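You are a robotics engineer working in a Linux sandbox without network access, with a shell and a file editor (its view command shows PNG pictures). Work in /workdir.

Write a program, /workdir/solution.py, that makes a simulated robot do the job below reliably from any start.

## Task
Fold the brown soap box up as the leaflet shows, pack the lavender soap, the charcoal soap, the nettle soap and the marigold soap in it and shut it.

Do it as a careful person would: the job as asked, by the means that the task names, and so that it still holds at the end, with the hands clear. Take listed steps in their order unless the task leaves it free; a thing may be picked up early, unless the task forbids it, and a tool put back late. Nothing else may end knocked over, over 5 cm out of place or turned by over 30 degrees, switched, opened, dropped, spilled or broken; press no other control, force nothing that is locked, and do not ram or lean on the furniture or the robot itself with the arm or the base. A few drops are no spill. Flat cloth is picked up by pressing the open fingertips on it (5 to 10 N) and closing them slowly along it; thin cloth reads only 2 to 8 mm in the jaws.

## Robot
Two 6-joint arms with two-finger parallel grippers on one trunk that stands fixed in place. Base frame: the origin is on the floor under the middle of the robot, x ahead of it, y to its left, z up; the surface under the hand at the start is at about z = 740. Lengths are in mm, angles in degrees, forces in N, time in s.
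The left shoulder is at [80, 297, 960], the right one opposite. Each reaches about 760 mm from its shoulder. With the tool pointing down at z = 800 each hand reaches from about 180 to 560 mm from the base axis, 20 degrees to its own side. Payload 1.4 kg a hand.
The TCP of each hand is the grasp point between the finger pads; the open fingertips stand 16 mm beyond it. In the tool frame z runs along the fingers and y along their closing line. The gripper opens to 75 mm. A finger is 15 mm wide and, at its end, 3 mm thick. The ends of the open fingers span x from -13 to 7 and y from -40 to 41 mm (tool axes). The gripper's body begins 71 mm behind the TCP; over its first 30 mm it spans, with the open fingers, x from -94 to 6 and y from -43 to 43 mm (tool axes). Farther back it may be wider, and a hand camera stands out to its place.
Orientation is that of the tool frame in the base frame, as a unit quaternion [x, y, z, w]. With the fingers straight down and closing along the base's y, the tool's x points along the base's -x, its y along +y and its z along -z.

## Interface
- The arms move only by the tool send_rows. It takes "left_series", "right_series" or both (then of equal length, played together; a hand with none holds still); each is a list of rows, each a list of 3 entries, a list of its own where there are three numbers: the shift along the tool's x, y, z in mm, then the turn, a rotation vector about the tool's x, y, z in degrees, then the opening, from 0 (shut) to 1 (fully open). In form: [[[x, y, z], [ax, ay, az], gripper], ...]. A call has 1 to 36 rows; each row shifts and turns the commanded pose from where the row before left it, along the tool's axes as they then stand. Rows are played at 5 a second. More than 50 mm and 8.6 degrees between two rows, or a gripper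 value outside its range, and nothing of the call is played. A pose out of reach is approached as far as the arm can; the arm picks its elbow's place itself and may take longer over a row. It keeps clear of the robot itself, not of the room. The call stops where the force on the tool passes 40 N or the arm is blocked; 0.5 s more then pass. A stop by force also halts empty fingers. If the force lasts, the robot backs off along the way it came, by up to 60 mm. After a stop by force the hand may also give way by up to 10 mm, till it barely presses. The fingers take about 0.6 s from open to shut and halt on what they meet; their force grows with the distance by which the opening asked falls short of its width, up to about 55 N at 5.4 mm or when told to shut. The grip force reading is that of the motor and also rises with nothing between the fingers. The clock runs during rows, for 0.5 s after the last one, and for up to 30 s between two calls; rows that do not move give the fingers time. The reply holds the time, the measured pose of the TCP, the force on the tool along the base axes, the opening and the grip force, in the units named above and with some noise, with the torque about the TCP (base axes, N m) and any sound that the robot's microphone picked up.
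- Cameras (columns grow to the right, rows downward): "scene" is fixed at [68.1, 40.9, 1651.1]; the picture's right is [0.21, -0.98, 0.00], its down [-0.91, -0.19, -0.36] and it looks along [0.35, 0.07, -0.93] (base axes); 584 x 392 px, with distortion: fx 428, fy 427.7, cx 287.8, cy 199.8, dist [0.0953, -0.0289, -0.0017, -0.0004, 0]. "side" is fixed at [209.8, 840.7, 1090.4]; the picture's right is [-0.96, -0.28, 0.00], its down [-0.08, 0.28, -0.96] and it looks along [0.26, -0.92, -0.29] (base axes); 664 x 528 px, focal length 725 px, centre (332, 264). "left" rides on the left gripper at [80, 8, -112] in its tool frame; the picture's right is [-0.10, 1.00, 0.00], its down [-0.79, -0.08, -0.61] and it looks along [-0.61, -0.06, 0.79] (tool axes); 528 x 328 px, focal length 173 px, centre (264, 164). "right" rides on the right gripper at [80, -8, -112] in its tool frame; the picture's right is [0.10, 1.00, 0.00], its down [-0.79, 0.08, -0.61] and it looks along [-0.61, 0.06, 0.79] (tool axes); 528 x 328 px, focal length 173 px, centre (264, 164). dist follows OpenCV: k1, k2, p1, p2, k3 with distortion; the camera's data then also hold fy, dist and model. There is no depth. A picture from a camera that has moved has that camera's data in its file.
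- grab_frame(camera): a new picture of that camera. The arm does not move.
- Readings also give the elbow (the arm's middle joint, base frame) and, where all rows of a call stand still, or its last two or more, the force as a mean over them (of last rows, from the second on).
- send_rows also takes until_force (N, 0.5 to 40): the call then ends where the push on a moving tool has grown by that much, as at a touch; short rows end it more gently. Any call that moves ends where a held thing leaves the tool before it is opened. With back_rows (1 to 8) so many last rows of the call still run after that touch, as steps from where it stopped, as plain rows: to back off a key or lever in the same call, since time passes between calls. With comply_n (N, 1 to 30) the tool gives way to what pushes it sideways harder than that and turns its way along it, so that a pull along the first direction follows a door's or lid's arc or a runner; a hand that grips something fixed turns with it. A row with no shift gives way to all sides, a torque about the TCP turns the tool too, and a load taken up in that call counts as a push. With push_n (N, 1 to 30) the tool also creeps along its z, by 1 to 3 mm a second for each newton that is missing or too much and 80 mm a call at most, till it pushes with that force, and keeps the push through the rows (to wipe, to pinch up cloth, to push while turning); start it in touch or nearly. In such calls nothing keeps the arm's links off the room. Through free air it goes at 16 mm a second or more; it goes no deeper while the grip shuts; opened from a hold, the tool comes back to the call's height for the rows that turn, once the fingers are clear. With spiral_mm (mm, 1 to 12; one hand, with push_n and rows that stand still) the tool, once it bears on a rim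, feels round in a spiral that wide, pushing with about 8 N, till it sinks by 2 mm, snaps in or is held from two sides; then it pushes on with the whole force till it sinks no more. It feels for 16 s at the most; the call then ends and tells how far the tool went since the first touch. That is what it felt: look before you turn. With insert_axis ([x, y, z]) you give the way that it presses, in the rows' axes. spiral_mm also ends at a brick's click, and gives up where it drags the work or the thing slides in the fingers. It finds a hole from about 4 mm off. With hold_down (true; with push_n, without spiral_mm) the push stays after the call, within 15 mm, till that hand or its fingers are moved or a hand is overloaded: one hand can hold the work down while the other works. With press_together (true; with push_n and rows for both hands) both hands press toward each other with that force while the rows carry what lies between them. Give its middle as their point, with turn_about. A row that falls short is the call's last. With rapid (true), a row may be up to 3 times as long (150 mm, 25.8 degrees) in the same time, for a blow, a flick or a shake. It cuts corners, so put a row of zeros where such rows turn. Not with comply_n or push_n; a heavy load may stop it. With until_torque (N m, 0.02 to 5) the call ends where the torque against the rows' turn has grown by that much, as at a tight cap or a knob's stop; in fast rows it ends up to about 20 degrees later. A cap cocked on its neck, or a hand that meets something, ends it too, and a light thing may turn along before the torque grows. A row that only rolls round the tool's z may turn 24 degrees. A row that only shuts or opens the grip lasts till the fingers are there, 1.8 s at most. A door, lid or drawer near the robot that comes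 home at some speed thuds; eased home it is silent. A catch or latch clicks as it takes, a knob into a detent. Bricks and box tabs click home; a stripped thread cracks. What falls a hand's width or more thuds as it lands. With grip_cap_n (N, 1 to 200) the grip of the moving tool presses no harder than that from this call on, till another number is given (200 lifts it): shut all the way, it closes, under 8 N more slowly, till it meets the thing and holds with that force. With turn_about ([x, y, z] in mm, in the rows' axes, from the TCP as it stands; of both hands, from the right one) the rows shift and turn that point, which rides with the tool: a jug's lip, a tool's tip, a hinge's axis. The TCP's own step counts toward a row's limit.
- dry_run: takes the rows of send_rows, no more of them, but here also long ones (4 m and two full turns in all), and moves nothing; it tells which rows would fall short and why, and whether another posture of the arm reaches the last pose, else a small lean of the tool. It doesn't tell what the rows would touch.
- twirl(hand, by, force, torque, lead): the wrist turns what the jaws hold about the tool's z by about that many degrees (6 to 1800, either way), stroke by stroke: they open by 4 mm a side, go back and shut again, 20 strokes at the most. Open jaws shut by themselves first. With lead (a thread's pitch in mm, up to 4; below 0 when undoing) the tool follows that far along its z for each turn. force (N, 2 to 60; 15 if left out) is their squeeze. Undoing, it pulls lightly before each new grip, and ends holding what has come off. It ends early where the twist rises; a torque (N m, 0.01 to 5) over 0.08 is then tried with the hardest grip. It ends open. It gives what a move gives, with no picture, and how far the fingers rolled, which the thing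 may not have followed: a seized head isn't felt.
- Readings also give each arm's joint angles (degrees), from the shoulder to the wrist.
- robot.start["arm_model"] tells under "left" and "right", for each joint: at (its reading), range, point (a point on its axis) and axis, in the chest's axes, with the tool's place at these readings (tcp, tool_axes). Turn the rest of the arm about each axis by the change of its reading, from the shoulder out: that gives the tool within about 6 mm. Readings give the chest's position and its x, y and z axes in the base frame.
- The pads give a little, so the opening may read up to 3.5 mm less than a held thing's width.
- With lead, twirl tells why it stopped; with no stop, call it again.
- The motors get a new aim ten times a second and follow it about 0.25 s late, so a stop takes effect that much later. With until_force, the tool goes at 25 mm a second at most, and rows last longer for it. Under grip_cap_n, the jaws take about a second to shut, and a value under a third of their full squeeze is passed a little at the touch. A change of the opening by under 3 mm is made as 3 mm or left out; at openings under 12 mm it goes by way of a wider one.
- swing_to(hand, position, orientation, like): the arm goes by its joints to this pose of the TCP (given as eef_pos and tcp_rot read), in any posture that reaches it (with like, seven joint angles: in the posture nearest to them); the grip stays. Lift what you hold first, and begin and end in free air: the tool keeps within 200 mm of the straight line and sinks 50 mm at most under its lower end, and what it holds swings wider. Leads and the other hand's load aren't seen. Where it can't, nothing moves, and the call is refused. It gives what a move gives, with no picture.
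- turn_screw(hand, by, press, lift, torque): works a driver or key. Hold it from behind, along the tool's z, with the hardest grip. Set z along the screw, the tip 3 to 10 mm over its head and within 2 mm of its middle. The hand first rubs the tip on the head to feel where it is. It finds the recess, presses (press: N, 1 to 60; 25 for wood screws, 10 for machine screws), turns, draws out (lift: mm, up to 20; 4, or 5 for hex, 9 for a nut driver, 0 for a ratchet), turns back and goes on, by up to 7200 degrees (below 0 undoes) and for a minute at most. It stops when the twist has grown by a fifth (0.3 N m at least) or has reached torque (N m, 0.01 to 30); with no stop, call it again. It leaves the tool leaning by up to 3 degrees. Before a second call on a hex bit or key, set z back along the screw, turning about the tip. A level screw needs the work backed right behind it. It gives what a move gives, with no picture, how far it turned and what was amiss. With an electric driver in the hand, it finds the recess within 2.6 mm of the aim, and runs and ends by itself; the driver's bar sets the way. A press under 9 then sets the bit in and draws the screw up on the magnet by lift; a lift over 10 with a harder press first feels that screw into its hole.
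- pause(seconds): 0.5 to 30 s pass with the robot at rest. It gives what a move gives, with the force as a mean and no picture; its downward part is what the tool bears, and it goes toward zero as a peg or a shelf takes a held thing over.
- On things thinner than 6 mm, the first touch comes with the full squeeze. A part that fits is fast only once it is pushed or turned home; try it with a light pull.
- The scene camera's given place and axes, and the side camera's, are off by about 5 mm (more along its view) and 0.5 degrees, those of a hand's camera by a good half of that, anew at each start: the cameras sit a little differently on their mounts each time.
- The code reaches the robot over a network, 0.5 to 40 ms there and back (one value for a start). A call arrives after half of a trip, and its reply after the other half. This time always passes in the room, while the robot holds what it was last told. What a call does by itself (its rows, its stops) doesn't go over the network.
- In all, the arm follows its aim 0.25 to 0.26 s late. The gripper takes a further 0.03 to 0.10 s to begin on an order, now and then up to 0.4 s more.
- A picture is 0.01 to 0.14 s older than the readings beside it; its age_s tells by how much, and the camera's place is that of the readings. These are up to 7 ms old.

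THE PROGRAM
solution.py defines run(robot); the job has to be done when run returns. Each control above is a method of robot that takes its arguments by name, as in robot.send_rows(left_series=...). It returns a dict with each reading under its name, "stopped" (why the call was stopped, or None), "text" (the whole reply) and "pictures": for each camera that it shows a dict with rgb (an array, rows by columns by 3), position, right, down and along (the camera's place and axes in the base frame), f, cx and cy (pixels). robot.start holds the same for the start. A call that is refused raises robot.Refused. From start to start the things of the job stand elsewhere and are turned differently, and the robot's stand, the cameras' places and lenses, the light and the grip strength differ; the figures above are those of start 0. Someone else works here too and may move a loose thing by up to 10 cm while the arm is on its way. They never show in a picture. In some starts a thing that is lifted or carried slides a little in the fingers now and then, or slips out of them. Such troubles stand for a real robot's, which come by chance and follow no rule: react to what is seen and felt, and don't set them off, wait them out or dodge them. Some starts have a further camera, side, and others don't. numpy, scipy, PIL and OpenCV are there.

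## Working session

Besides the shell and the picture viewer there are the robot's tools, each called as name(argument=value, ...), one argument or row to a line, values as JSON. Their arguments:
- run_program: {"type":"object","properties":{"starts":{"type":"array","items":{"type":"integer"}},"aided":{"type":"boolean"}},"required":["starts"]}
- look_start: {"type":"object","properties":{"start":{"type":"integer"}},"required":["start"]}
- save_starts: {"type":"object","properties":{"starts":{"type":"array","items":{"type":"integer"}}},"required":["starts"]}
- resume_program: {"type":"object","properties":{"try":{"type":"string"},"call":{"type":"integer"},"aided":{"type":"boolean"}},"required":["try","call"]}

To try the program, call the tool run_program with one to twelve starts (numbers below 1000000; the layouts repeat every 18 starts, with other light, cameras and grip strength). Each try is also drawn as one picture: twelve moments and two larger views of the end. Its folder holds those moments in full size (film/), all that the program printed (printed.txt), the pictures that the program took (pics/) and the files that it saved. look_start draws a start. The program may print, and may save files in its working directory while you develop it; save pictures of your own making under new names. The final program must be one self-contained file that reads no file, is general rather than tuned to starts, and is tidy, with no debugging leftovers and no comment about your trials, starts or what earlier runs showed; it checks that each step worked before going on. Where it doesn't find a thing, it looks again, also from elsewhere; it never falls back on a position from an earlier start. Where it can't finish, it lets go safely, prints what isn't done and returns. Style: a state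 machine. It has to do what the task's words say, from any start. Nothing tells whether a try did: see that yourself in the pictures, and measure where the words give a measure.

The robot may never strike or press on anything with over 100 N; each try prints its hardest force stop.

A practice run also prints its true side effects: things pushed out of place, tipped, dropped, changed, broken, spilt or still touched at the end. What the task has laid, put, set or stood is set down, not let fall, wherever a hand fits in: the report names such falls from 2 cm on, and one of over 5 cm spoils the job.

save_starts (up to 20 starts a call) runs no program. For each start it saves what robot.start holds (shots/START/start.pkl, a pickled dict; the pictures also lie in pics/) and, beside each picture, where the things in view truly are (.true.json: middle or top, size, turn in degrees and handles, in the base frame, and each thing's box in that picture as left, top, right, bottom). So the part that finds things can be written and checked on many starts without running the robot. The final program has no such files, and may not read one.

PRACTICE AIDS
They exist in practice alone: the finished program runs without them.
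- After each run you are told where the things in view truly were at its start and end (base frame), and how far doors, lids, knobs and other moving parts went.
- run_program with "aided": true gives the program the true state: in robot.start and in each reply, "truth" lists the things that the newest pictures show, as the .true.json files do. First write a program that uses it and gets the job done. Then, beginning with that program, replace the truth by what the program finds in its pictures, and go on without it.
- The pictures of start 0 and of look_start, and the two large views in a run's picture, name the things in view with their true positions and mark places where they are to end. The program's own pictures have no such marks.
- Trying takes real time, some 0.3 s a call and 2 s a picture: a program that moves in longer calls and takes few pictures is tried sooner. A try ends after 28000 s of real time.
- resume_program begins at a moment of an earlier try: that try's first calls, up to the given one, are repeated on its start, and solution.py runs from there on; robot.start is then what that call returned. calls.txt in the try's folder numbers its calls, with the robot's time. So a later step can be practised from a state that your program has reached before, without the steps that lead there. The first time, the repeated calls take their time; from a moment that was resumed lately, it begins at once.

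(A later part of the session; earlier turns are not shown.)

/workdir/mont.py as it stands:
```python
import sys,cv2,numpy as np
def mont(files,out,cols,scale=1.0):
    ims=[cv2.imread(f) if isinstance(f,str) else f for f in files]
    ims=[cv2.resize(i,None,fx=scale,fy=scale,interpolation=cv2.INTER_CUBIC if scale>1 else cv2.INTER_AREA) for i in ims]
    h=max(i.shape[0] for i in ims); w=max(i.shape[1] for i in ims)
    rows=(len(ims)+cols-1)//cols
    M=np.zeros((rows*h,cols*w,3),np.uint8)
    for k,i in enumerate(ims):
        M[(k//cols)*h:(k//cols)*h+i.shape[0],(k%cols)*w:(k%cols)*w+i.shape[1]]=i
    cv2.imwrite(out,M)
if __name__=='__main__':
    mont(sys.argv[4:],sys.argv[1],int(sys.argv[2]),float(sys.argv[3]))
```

View /workdir/v/a.png

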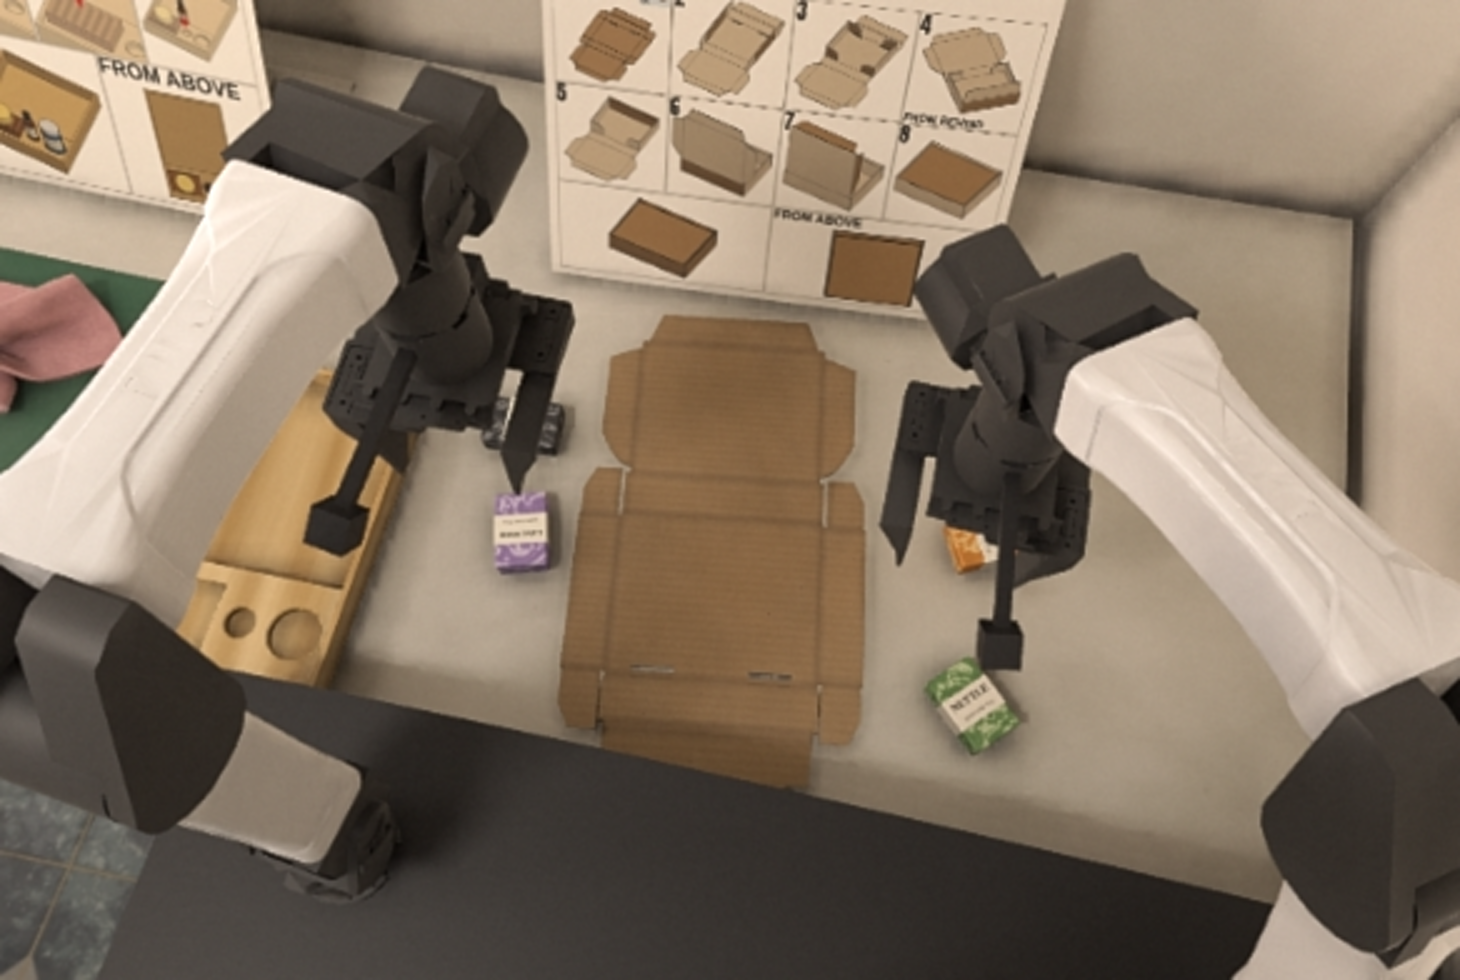

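View /workdir/v/b.png

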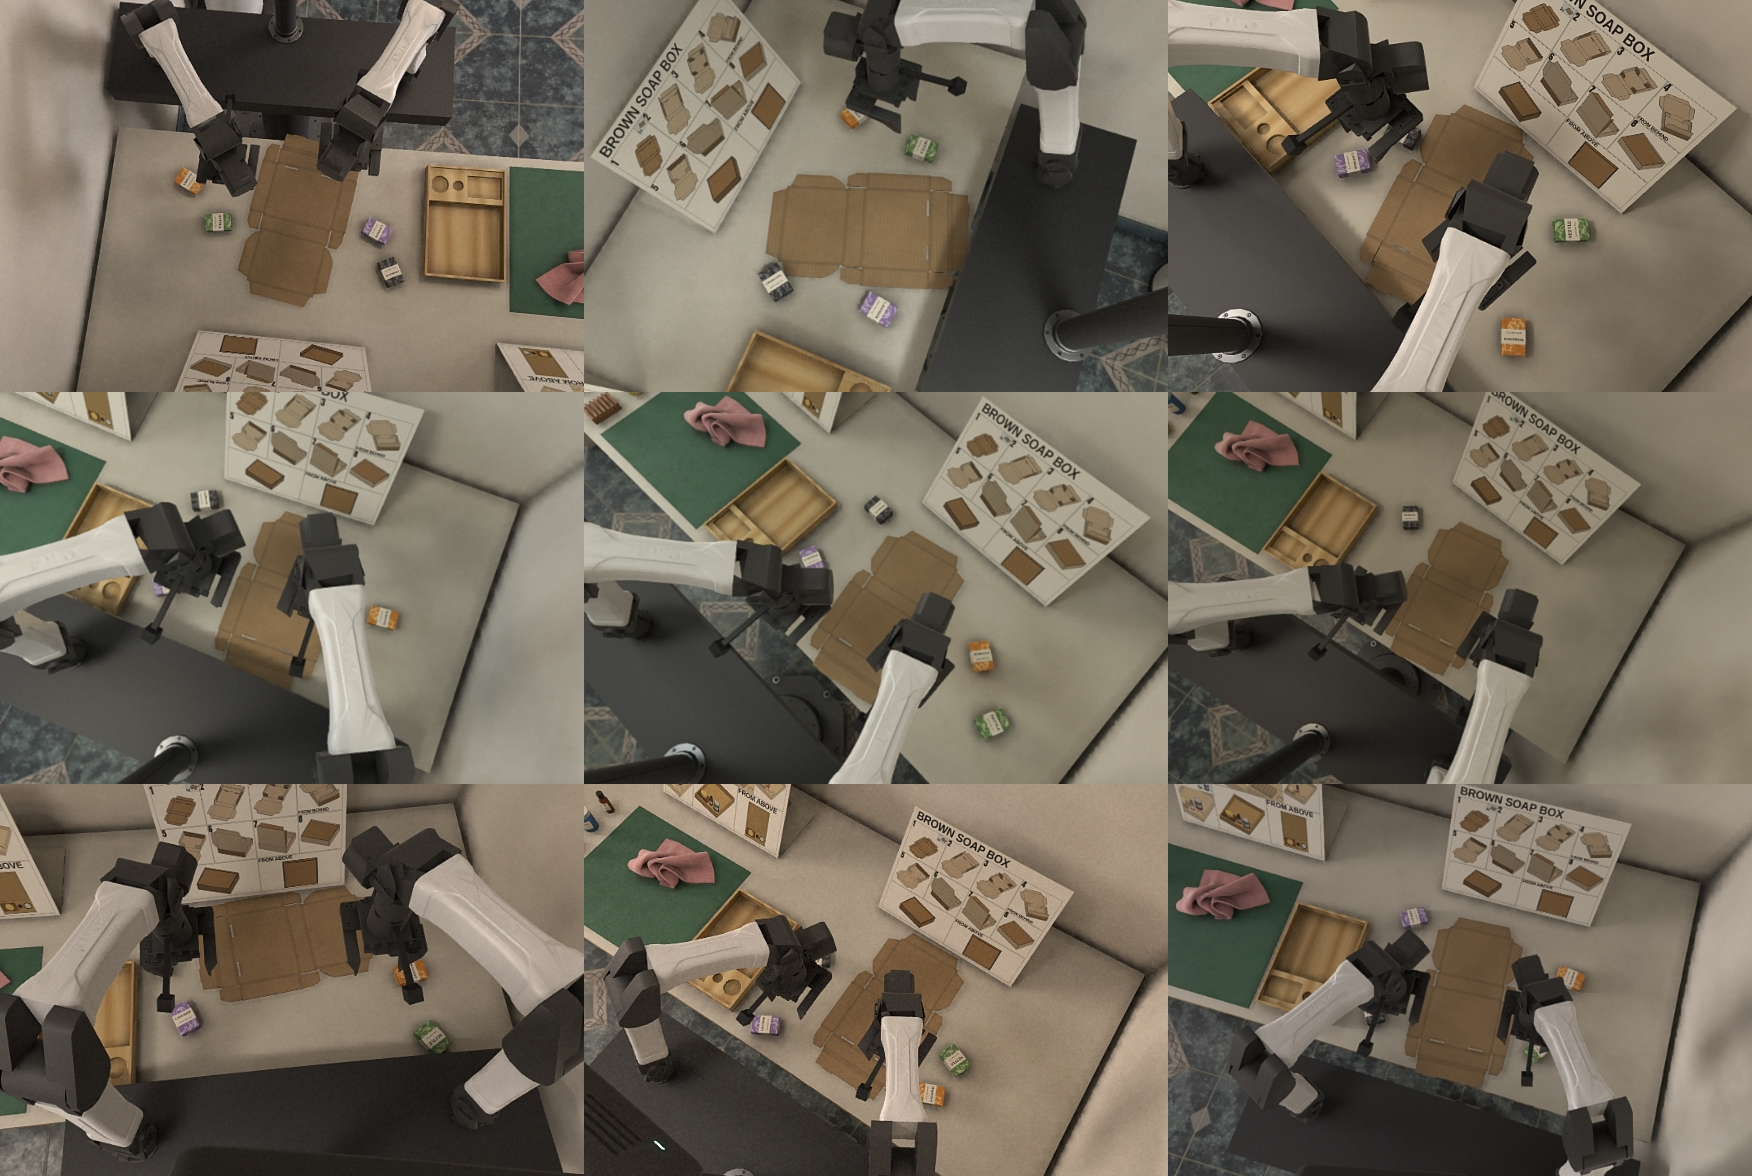

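View /workdir/v/c.png

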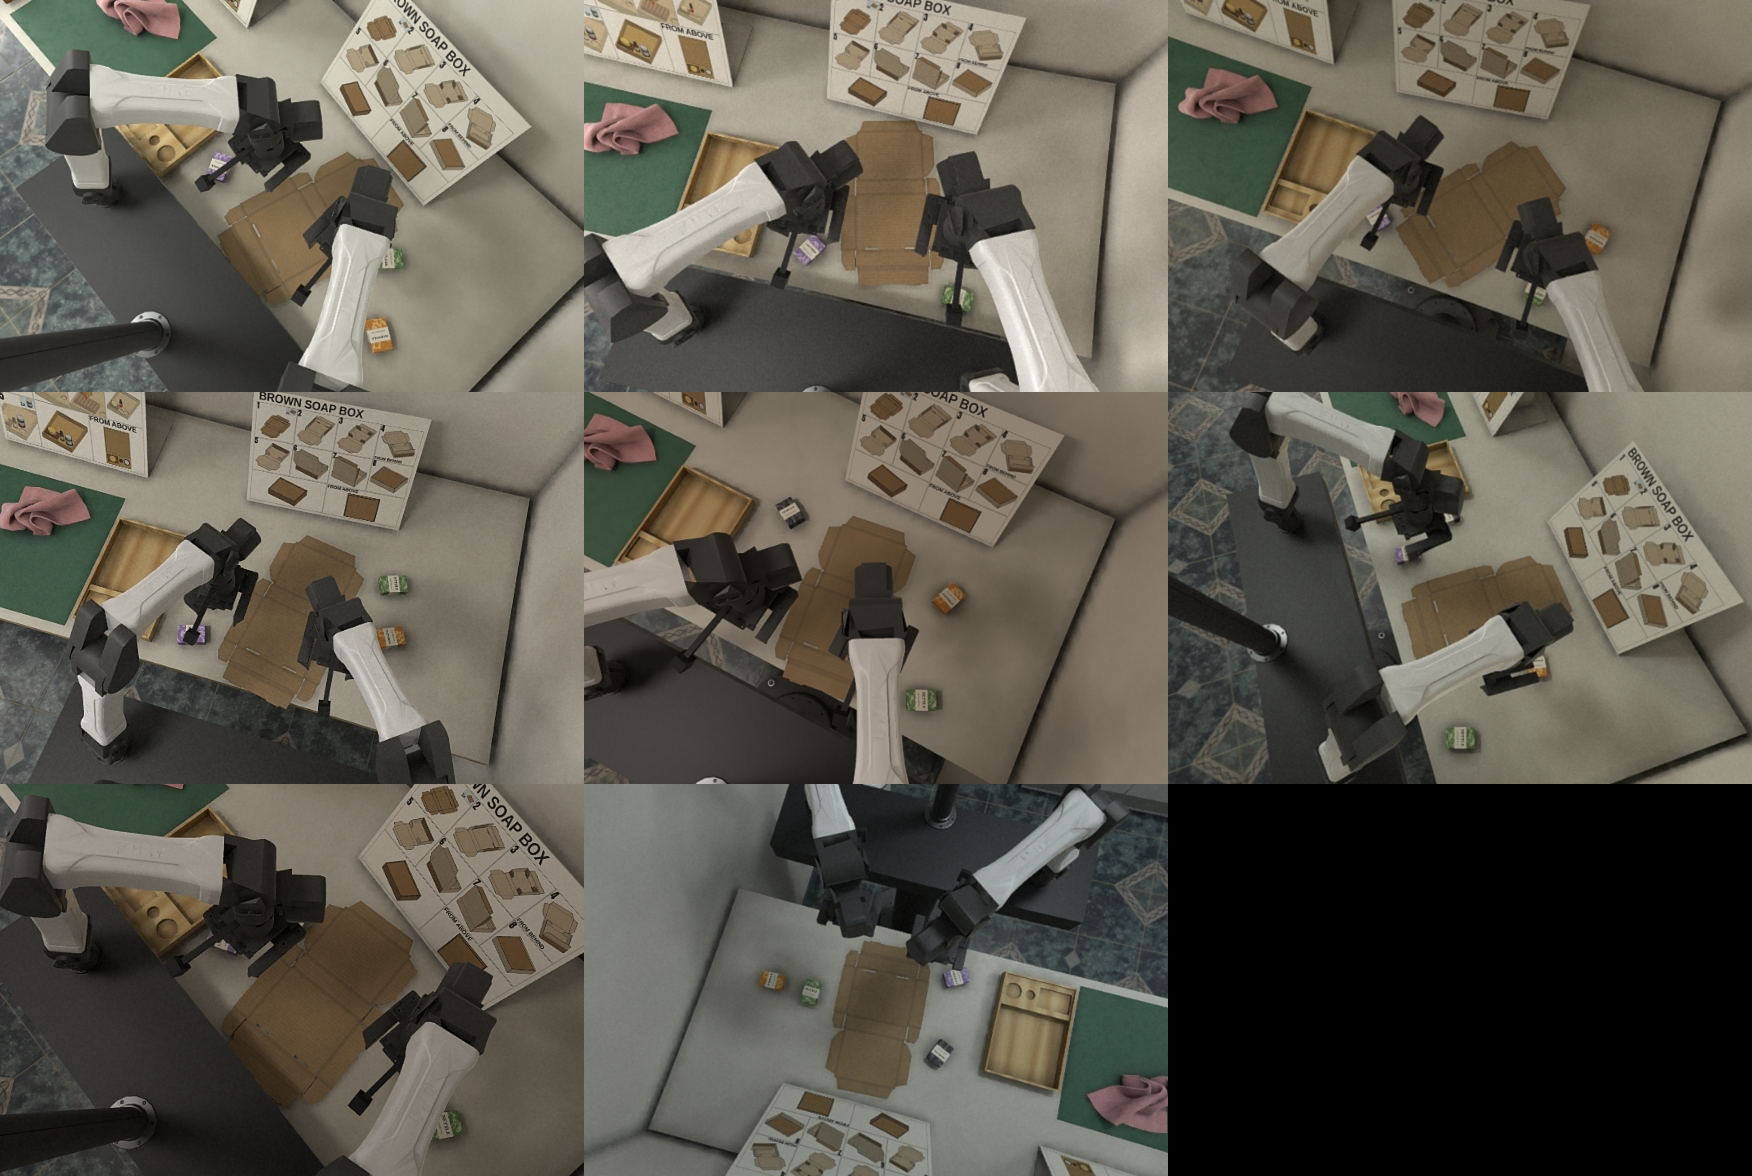

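```bash
cd /workdir; cat > tab.py <<'E'
import json,pickle,glob,numpy as np
for s in range(18):
    d=pickle.load(open(f'shots/{s}/start.pkl','rb'))
    T={}
    for f in glob.glob(f'shots/{s}/pics/*.true.json'):
        for t in json.load(open(f))['things']: T[t['name']]=t
    b=T.get('brown soap box')
    print(s,list(d['pictures']),'box',b and (b['centre'],b['size'],b['yaw']), 'in',T.get('brown soap box inside',{}).get('size'))
    print('    ',[(n.split()[0],T[n]['centre'][:2],T[n]['yaw'],T[n]['size']) for n in sorted(T) if n.endswith('soap')])
    print('     L',d['left_eef_pos'],'R',d['right_eef_pos'],'chest',d.get('chest position'), 'cam',d['pictures']['scene']['position'],d['pictures']['scene']['f'],d['pictures']['scene']['rgb'].shape, d['pictures']['left']['f'], d['pictures']['left']['rgb'].shape)
    print('    ',[n.replace('brown soap box','') for n in T if not n.endswith('soap')])
E
python3 tab.py
```

```text
0 ['scene', 'right', 'left', 'side'] box ([325.0, 96.0, 741.0], [183.0, 148.0, 3.0], -82.0) in [156.0, 111.0]
     [('charcoal', [444.0, 305.0], -85.0, [68.0, 46.0, 24.0]), ('lavender', [343.0, 277.0], 17.0, [68.0, 46.0, 24.0]), ('marigold', [426.0, -130.0], 116.0, [68.0, 46.0, 24.0]), ('nettle', [276.0, -133.0], -134.0, [68.0, 46.0, 24.0])]
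     L [297.0, 260.0, 1019.9] R [326.4, -74.4, 951.0] chest [0.1, 0.1, 960.0] cam [  68.1   40.9 1651.1] 428.0 (392, 584, 3) 173.0 (328, 528, 3)
     ['', ' inside', ' right side', ' right front ear', ' right back ear', ' front wall', ' left side', ' wall top', ' inner wall', ' back wall', ' left front ear', ' left back ear']
1 ['scene', 'right', 'left', 'side'] box ([368.0, 81.0, 741.0], [183.0, 148.0, 3.0], -100.0) in [156.0, 111.0]
     [('charcoal', [551.0, 319.0], -154.0, [68.0, 46.0, 24.0]), ('lavender', [448.0, 278.0], -114.0, [68.0, 46.0, 24.0]), ('marigold', [356.0, -223.0], 64.0, [68.0, 46.0, 24.0]), ('nettle', [460.0, -135.0], -81.0, [68.0, 46.0, 24.0])]
     L [290.1, 165.7, 1023.5] R [323.0, -86.6, 951.7] chest [-0.1, 0.1, 960.0] cam [ 654.5   69.4 2112.7] 523.1 (392, 584, 3) 173.0 (328, 528, 3)
     ['', ' inside', ' right side', ' right front ear', ' right back ear', ' front wall', ' left front ear', ' wall top', ' back wall', ' inner wall', ' left side', ' right lid wing']
2 ['scene', 'right', 'left', 'side'] box ([318.0, -109.0, 741.0], [183.0, 148.0, 3.0], -71.0) in [156.0, 111.0]
     [('charcoal', [511.0, 98.0], 145.0, [68.0, 46.0, 24.0]), ('lavender', [290.0, 72.0], -9.0, [68.0, 46.0, 24.0]), ('marigold', [507.0, -338.0], -117.0, [68.0, 46.0, 24.0]), ('nettle', [332.0, -307.0], 0.0, [68.0, 46.0, 24.0])]
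     L [299.4, 399.3, 948.8] R [370.4, -269.2, 951.5] chest [0.1, 0.0, 960.0] cam [ 243.8  208.2 1796.9] 497.8 (392, 584, 3) 173.0 (328, 528, 3)
     ['', ' inside', ' right side', 'gift crate', ' right front ear', ' right back ear', ' front wall', ' back wall', ' right lid wing', ' wall top', ' inner wall', 'pink face cloth']
3 ['scene', 'right', 'left', 'side'] box ([341.0, -75.0, 741.0], [183.0, 148.0, 3.0], -67.0) in [156.0, 111.0]
     [('charcoal', [425.0, 133.0], 111.0, [68.0, 46.0, 24.0]), ('lavender', [303.0, 152.0], 151.0, [68.0, 46.0, 24.0]), ('marigold', [306.0, -329.0], 45.0, [68.0, 46.0, 24.0]), ('nettle', [539.0, -260.0], -41.0, [68.0, 46.0, 24.0])]
     L [321.9, 93.5, 951.4] R [275.8, -188.6, 1016.0] chest [0.1, -0.0, 960.1] cam [ 216.7 -252.8 1734.3] 489.2 (392, 584, 3) 173.0 (328, 528, 3)
     ['', ' inside', ' left side', ' left back ear', ' left front ear', ' left lid wing', ' back wall', ' right front ear', ' wall top', ' front wall', ' inner wall', ' right side']
4 ['scene', 'right', 'left', 'side'] box ([309.0, -66.0, 741.0], [183.0, 148.0, 3.0], -86.0) in [156.0, 111.0]
     [('charcoal', [523.0, 231.0], 121.0, [68.0, 46.0, 24.0]), ('lavender', [281.0, 218.0], 128.0, [68.0, 46.0, 24.0]), ('marigold', [414.0, -312.0], 98.0, [68.0, 46.0, 24.0]), ('nettle', [302.0, -234.0], -14.0, [68.0, 46.0, 24.0])]
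     L [264.5, 73.8, 989.6] R [301.5, -144.5, 998.9] chest [0.1, -0.1, 960.1] cam [ 208.6 -134.8 1719.1] 384.2 (392, 584, 3) 173.0 (328, 528, 3)
     ['', ' inside', ' left side', ' left front ear', ' right side', ' right front ear', ' right back ear', ' left back ear', ' front wall', ' wall top', ' back wall', ' inner wall']
5 ['scene', 'right', 'left', 'side'] box ([433.0, -65.0, 741.0], [183.0, 148.0, 3.0], -79.0) in [156.0, 111.0]
     [('charcoal', [672.0, 162.0], 88.0, [68.0, 46.0, 24.0]), ('lavender', [446.0, 182.0], -111.0, [68.0, 46.0, 24.0]), ('marigold', [561.0, -290.0], -128.0, [68.0, 46.0, 24.0]), ('nettle', [460.0, -405.0], 157.0, [68.0, 46.0, 24.0])]
     L [269.7, 49.3, 952.0] R [347.2, -188.6, 951.2] chest [-0.1, 0.1, 960.0] cam [ 277.4 -212.2 1749. ] 408.5 (392, 584, 3) 173.0 (328, 528, 3)
     ['', ' inside', ' right front ear', ' left front ear', ' wall top', ' front wall', ' right side', ' inner wall', ' left side', ' right back ear', ' back wall', ' left back ear']
6 ['scene', 'right', 'left', 'side'] box ([381.0, -82.0, 741.0], [183.0, 148.0, 3.0], -84.0) in [156.0, 111.0]
     [('charcoal', [579.0, 151.0], -146.0, [68.0, 46.0, 24.0]), ('lavender', [304.0, 191.0], 119.0, [68.0, 46.0, 24.0]), ('marigold', [401.0, -291.0], 10.0, [68.0, 46.0, 24.0]), ('nettle', [301.0, -306.0], 77.0, [68.0, 46.0, 24.0])]
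     L [271.8, 39.5, 951.6] R [317.4, -236.9, 1001.2] chest [-0.1, -0.1, 959.8] cam [ 330.2 -172.6 1713.6] 327.8 (392, 584, 3) 173.0 (328, 528, 3)
     ['', ' inside', ' left front ear', ' left side', ' front wall', ' wall top', ' inner wall', ' right front ear', ' right side', ' left back ear', ' back wall', ' right back ear']
7 ['scene', 'right', 'left', 'side'] box ([480.0, 54.0, 741.0], [183.0, 148.0, 3.0], -174.0) in [156.0, 111.0]
     [('charcoal', [455.0, 288.0], -12.0, [68.0, 46.0, 24.0]), ('lavender', [309.0, 242.0], -157.0, [68.0, 46.0, 24.0]), ('marigold', [367.0, -282.0], 99.0, [68.0, 46.0, 24.0]), ('nettle', [211.0, -300.0], 32.0, [68.0, 46.0, 24.0])]
     L [340.8, 195.3, 952.5] R [299.6, -148.2, 998.5] chest [0.0, 0.0, 960.2] cam [  45.4   26.3 1691. ] 424.5 (392, 584, 3) 173.0 (328, 528, 3)
     ['', ' inside', ' right front ear', ' inner wall', ' wall top', ' front wall', ' right side', ' right lid wing', ' right back ear', ' left front ear', ' lid', 'gift crate']
8 ['scene', 'right', 'left', 'side'] box ([430.0, -37.0, 741.0], [183.0, 148.0, 3.0], -90.0) in [156.0, 111.0]
     [('charcoal', [502.0, 205.0], 122.0, [68.0, 46.0, 24.0]), ('lavender', [280.0, 205.0], -60.0, [68.0, 46.0, 24.0]), ('marigold', [357.0, -228.0], 113.0, [68.0, 46.0, 24.0]), ('nettle', [463.0, -238.0], 69.0, [68.0, 46.0, 24.0])]
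     L [309.5, 126.5, 951.5] R [312.2, -120.2, 952.1] chest [0.0, 0.1, 959.9] cam [  89.6 -231.4 2027.5] 523.1 (392, 584, 3) 173.0 (328, 528, 3)
     ['', ' inside', ' right front ear', ' left front ear', ' wall top', ' front wall', ' inner wall', ' right side', ' left side', ' right back ear', ' left back ear', ' back wall']
9 ['scene', 'right', 'left', 'side'] box ([374.0, 34.0, 741.0], [183.0, 148.0, 3.0], -86.0) in [156.0, 111.0]
     [('charcoal', [328.0, 259.0], 31.0, [68.0, 46.0, 24.0]), ('lavender', [606.0, 240.0], -57.0, [68.0, 46.0, 24.0]), ('marigold', [561.0, -206.0], 85.0, [68.0, 46.0, 24.0]), ('nettle', [359.0, -174.0], 147.0, [68.0, 46.0, 24.0])]
     L [285.9, 167.0, 992.1] R [312.4, -117.9, 951.8] chest [-0.1, 0.1, 960.1] cam [  85.7  -40.4 2072.9] 523.1 (392, 584, 3) 173.0 (328, 528, 3)
     ['', ' inside', ' right front ear', ' right side', ' left front ear', ' front wall', ' wall top', ' left side', ' inner wall', ' right back ear', ' back wall', ' left back ear']
10 ['scene', 'right', 'left', 'side'] box ([312.0, -22.0, 741.0], [183.0, 148.0, 3.0], -102.0) in [156.0, 111.0]
     [('charcoal', [417.0, 204.0], -22.0, [68.0, 46.0, 24.0]), ('lavender', [292.0, 223.0], 30.0, [68.0, 46.0, 24.0]), ('marigold', [310.0, -324.0], 60.0, [68.0, 46.0, 24.0]), ('nettle', [445.0, -217.0], -42.0, [68.0, 46.0, 24.0])]
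     L [319.7, 94.8, 951.6] R [309.5, -128.3, 951.9] chest [-0.1, 0.1, 960.1] cam [ 203.2 -148.6 1735.6] 412.1 (392, 584, 3) 173.0 (328, 528, 3)
     ['', ' inside', ' left side', ' right side', ' right back ear', ' left front ear', ' left back ear', ' right front ear', ' back wall', ' front wall', ' wall top', ' inner wall']
11 ['scene', 'right', 'left', 'side'] box ([378.0, -70.0, 741.0], [183.0, 148.0, 3.0], -77.0) in [156.0, 111.0]
     [('charcoal', [362.0, 155.0], -5.0, [68.0, 46.0, 24.0]), ('lavender', [262.0, 114.0], 147.0, [68.0, 46.0, 24.0]), ('marigold', [381.0, -272.0], -113.0, [68.0, 46.0, 24.0]), ('nettle', [229.0, -262.0], -96.0, [68.0, 46.0, 24.0])]
     L [265.1, 72.9, 994.0] R [283.3, -176.8, 1011.5] chest [0.0, 0.1, 960.1] cam [ 189.6  -59.2 1711.4] 379.1 (392, 584, 3) 173.0 (328, 528, 3)
     ['', ' inside', ' left front ear', ' left side', ' right front ear', ' wall top', ' inner wall', ' front wall', ' right side', ' left back ear', ' right back ear', ' back wall']
12 ['scene', 'right', 'left', 'side'] box ([403.0, 59.0, 741.0], [183.0, 148.0, 3.0], -128.0) in [156.0, 111.0]
     [('charcoal', [451.0, 239.0], 179.0, [68.0, 46.0, 24.0]), ('lavender', [346.0, 275.0], -130.0, [68.0, 46.0, 24.0]), ('marigold', [476.0, -278.0], -13.0, [68.0, 46.0, 24.0]), ('nettle', [301.0, -172.0], -5.0, [68.0, 46.0, 24.0])]
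     L [377.8, 190.2, 951.3] R [322.4, -90.9, 951.5] chest [-0.1, -0.2, 959.9] cam [ 323.3   46.3 1753.4] 381.6 (392, 584, 3) 173.0 (328, 528, 3)
     ['', ' inside', ' left front ear', ' right side', ' right back ear', ' front wall', ' wall top', ' inner wall', ' left side', ' right front ear', ' right lid wing', ' back wall']
13 ['scene', 'right', 'left', 'side'] box ([420.0, 43.0, 741.0], [183.0, 148.0, 3.0], -100.0) in [156.0, 111.0]
     [('charcoal', [474.0, 243.0], 45.0, [68.0, 46.0, 24.0]), ('lavender', [356.0, 259.0], -73.0, [68.0, 46.0, 24.0]), ('marigold', [489.0, -209.0], -65.0, [68.0, 46.0, 24.0]), ('nettle', [628.0, -188.0], 109.0, [68.0, 46.0, 24.0])]
     L [360.1, 165.5, 951.5] R [318.8, -91.7, 951.8] chest [-0.1, 0.1, 960.0] cam [  65.3  -75.7 1991.2] 523.1 (392, 584, 3) 173.0 (328, 528, 3)
     ['', ' inside', ' left front ear', ' right front ear', ' left side', ' right side', ' front wall', ' wall top', ' inner wall', ' left back ear', ' right back ear', ' back wall']
14 ['scene', 'right', 'left', 'side'] box ([372.0, -44.0, 741.0], [183.0, 148.0, 3.0], -82.0) in [156.0, 111.0]
     [('charcoal', [570.0, 206.0], -120.0, [68.0, 46.0, 24.0]), ('lavender', [393.0, 221.0], -177.0, [68.0, 46.0, 24.0]), ('marigold', [553.0, -248.0], -21.0, [68.0, 46.0, 24.0]), ('nettle', [306.0, -292.0], 117.0, [68.0, 46.0, 24.0])]
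     L [265.3, 67.4, 989.4] R [303.3, -140.8, 971.7] chest [0.0, -0.2, 959.9] cam [ 273.9 -169.4 1717.5] 400.8 (392, 584, 3) 173.0 (328, 528, 3)
     ['', ' inside', ' right front ear', ' right side', ' left front ear', ' front wall', ' wall top', ' inner wall', ' left side', ' right back ear', ' back wall', ' left back ear']
15 ['scene', 'right', 'left', 'side'] box ([414.0, -55.0, 741.0], [183.0, 148.0, 3.0], -92.0) in [156.0, 111.0]
     [('charcoal', [465.0, 249.0], -178.0, [68.0, 46.0, 24.0]), ('lavender', [320.0, 169.0], -5.0, [68.0, 46.0, 24.0]), ('marigold', [539.0, -235.0], -103.0, [68.0, 46.0, 24.0]), ('nettle', [301.0, -337.0], 161.0, [68.0, 46.0, 24.0])]
     L [319.2, 95.5, 952.2] R [376.6, -222.8, 951.1] chest [0.1, 0.0, 959.9] cam [ 295.5 -335.8 1714.3] 375.8 (392, 584, 3) 173.0 (328, 528, 3)
     ['', ' inside', ' left front ear', ' right side', ' right front ear', ' left side', ' right back ear', ' front wall', ' wall top', ' inner wall', ' left back ear', ' back wall']
16 ['scene', 'right', 'left', 'side'] box ([312.0, -43.0, 741.0], [183.0, 148.0, 3.0], -79.0) in [156.0, 111.0]
     [('charcoal', [437.0, 135.0], -161.0, [68.0, 46.0, 24.0]), ('lavender', [293.0, 192.0], -60.0, [68.0, 46.0, 24.0]), ('marigold', [402.0, -275.0], 67.0, [68.0, 46.0, 24.0]), ('nettle', [385.0, -369.0], 152.0, [68.0, 46.0, 24.0])]
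     L [263.1, 77.5, 986.1] R [341.8, -199.0, 951.5] chest [-0.1, -0.2, 960.0] cam [ 187.1 -141.  1776.7] 506.1 (392, 584, 3) 173.0 (328, 528, 3)
     ['', ' inside', ' right side', ' right back ear', ' right front ear', ' left side', ' left front ear', ' left back ear', ' back wall', ' front wall', ' right lid wing', ' wall top']
17 ['scene', 'right', 'left', 'side'] box ([475.0, -24.0, 741.0], [183.0, 148.0, 3.0], -86.0) in [156.0, 111.0]
     [('charcoal', [590.0, 177.0], 156.0, [68.0, 46.0, 24.0]), ('lavender', [366.0, 171.0], 121.0, [68.0, 46.0, 24.0]), ('marigold', [517.0, -344.0], 93.0, [68.0, 46.0, 24.0]), ('nettle', [520.0, -225.0], 0.0, [68.0, 46.0, 24.0])]
     L [325.2, 72.0, 952.5] R [306.1, -134.8, 983.4] chest [-0.1, -0.1, 960.0] cam [ 605.8  -14.1 1729.2] 338.9 (392, 584, 3) 173.0 (328, 528, 3)
     ['', ' inside', ' left front ear', ' inner wall', ' wall top', ' front wall', ' right front ear', ' left side', ' right side', ' left back ear', ' back wall', ' right back ear']
```

```bash
cd /workdir; python3 - <<'E'
import cv2,numpy as np
from mont import mont
mont([f'shots/{i}/pics/000_side.png' for i in range(1,10)],'v/a.png',3,0.9)
im=cv2.imread('shots/2/pics/000_scene.png')
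a=im[0:240,0:230]
a=cv2.resize(a,None,fx=5,fy=5,interpolation=cv2.INTER_CUBIC)
cv2.imwrite('v/b.png',a)
E
python3 - <<'E'
import json,glob
seen={}
for s in range(18):
    for f in glob.glob(f'/workdir/shots/{s}/pics/*.true.json'):
        for t in json.load(open(f))['things']:
            if t['name'] not in seen: seen[t['name']]=(s,t)
for n,(s,t) in seen.items(): print(s,t)
E
```

```text
0 {'name': 'brown soap box', 'centre': [325.0, 96.0, 741.0], 'size': [183.0, 148.0, 3.0], 'yaw': -82.0, 'tilt': 0, 'foot_top_z': [740.0, 743.0], 'box': [343, 325, 490, 402]}
0 {'name': 'lavender soap', 'centre': [343.0, 277.0, 752.0], 'size': [68.0, 46.0, 24.0], 'yaw': 17.0, 'tilt': 0, 'foot_top_z': [740.0, 764.0], 'box': [326, 404, 404, 453]}
0 {'name': 'brown soap box inside', 'top': [326.0, 96.0, 743.0], 'size': [156.0, 111.0], 'yaw': -82.0}
0 {'name': 'charcoal soap', 'centre': [444.0, 305.0, 752.0], 'size': [68.0, 46.0, 24.0], 'yaw': -85.0, 'tilt': 0, 'foot_top_z': [740.0, 764.0], 'box': [211, 397, 281, 461]}
0 {'name': 'nettle soap', 'centre': [276.0, -133.0, 752.0], 'size': [68.0, 46.0, 24.0], 'yaw': -134.0, 'tilt': 0, 'foot_top_z': [740.0, 764.0], 'box': [451, 274, 510, 306]}
0 {'name': 'marigold soap', 'centre': [426.0, -130.0, 752.0], 'size': [68.0, 46.0, 24.0], 'yaw': 116.0, 'tilt': 0, 'foot_top_z': [740.0, 764.0], 'box': [355, 266, 396, 297]}
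0 {'name': 'brown soap box right side', 'centre': [341.0, -14.0, 741.0], 'moves': 'turns', 'axis': [-0.99, -0.15, 0.0], 'pivot': [338.0, 5.0, 741.0], 'now': 0.0, 'shut_open': [90.0, 0.0], 'box': [362, 313, 477, 330]}
0 {'name': 'brown soap box right front ear', 'centre': [247.0, -28.0, 741.0], 'handles': [[229.0, -26.0, 741.0]], 'moves': 'turns', 'axis': [-0.15, 0.99, 0.0], 'pivot': [271.0, -25.0, 741.0], 'now': 0.0, 'shut_open': [90.0, 0.0], 'box': [475, 319, 518, 333]}
0 {'name': 'brown soap box right back ear', 'centre': [433.0, 0.0, 741.0], 'handles': [[448.0, 6.0, 741.0]], 'moves': 'turns', 'axis': [0.15, -0.99, 0.0], 'pivot': [411.0, -4.0, 741.0], 'now': 0.0, 'shut_open': [90.0, 0.0], 'box': [326, 313, 365, 325]}
0 {'name': 'brown soap box front wall', 'centre': [232.0, 82.0, 741.0], 'moves': 'turns', 'axis': [-0.15, 0.99, 0.0], 'pivot': [251.0, 85.0, 741.0], 'now': -0.0, 'shut_open': [90.0, 0.0], 'box': [479, 330, 532, 405]}
0 {'name': 'brown soap box left side', 'centre': [308.0, 206.0, 741.0], 'moves': 'turns', 'axis': [0.99, 0.15, 0.0], 'pivot': [311.0, 186.0, 741.0], 'now': 0.0, 'shut_open': [90.0, 0.0], 'box': [343, 392, 491, 422]}
0 {'name': 'brown soap box wall top', 'centre': [209.0, 79.0, 741.0], 'moves': 'turns', 'axis': [-0.15, 0.99, 0.0], 'pivot': [213.0, 79.0, 741.0], 'now': 0.0, 'shut_open': [90.0, 0.0], 'box': [512, 333, 537, 404]}
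0 {'name': 'brown soap box inner wall', 'centre': [187.0, 75.0, 741.0], 'handles': [[176.0, 74.0, 741.0]], 'moves': 'turns', 'axis': [-0.15, 0.99, 0.0], 'pivot': [206.0, 78.0, 741.0], 'now': 0.0, 'shut_open': [90.0, 0.0], 'box': [518, 333, 575, 405]}
0 {'name': 'brown soap box back wall', 'centre': [417.0, 110.0, 741.0], 'moves': 'turns', 'axis': [0.15, -0.99, 0.0], 'pivot': [398.0, 107.0, 741.0], 'now': -0.0, 'shut_open': [90.0, 0.0], 'box': [304, 323, 360, 393]}
0 {'name': 'brown soap box left front ear', 'centre': [214.0, 192.0, 741.0], 'handles': [[198.0, 181.0, 741.0]], 'moves': 'turns', 'axis': [-0.15, 0.99, 0.0], 'pivot': [238.0, 196.0, 741.0], 'now': 0.0, 'shut_open': [90.0, 0.0], 'box': [487, 402, 542, 424]}
0 {'name': 'brown soap box left back ear', 'centre': [400.0, 219.0, 741.0], 'handles': [[418.0, 214.0, 741.0]], 'moves': 'turns', 'axis': [0.15, -0.99, 0.0], 'pivot': [378.0, 217.0, 741.0], 'now': 0.0, 'shut_open': [90.0, 0.0], 'box': [296, 391, 345, 411]}
1 {'name': 'brown soap box right lid wing', 'centre': [534.0, -50.0, 741.0], 'handles': [[541.0, -60.0, 741.0]], 'moves': 'turns', 'axis': [-0.99, 0.17, 0.0], 'pivot': [534.0, -35.0, 741.0], 'now': 0.0, 'shut_open': [90.0, 0.0], 'box': [246, 294, 320, 307]}
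2 {'name': 'gift crate', 'centre': [358.0, 300.0, 756.0], 'size': [200.0, 290.0, 32.0], 'yaw': -90.0, 'tilt': 0, 'foot_top_z': [740.0, 772.0], 'box': [234, 421, 587, 528]}
2 {'name': 'pink face cloth', 'centre': [453.0, 613.0, 763.0], 'corners': [[392.0, 694.0, 768.0], [488.0, 482.0, 745.0], [526.0, 518.0, 748.0], [525.0, 686.0, 746.0]], 'top_z': 800.0, 'own_corners': [[456.0, 686.0, 746.0], [399.0, 602.0, 745.0], [488.0, 482.0, 745.0], [525.0, 686.0, 746.0]], 'lies_open': 0.33}
3 {'name': 'brown soap box left lid wing', 'centre': [473.0, 90.0, 741.0], 'handles': [[477.0, 101.0, 741.0]], 'moves': 'turns', 'axis': [0.92, 0.38, 0.0], 'pivot': [476.0, 75.0, 741.0], 'now': 0.0, 'shut_open': [90.0, 0.0], 'box': [181, 387, 296, 403]}
7 {'name': 'brown soap box lid', 'centre': [498.0, -127.0, 741.0], 'moves': 'turns', 'axis': [-0.99, -0.1, 0.0], 'pivot': [491.0, -58.0, 741.0], 'now': 0.0, 'shut_open': [90.0, 0.0], 'box': [220, 261, 364, 303]}
```

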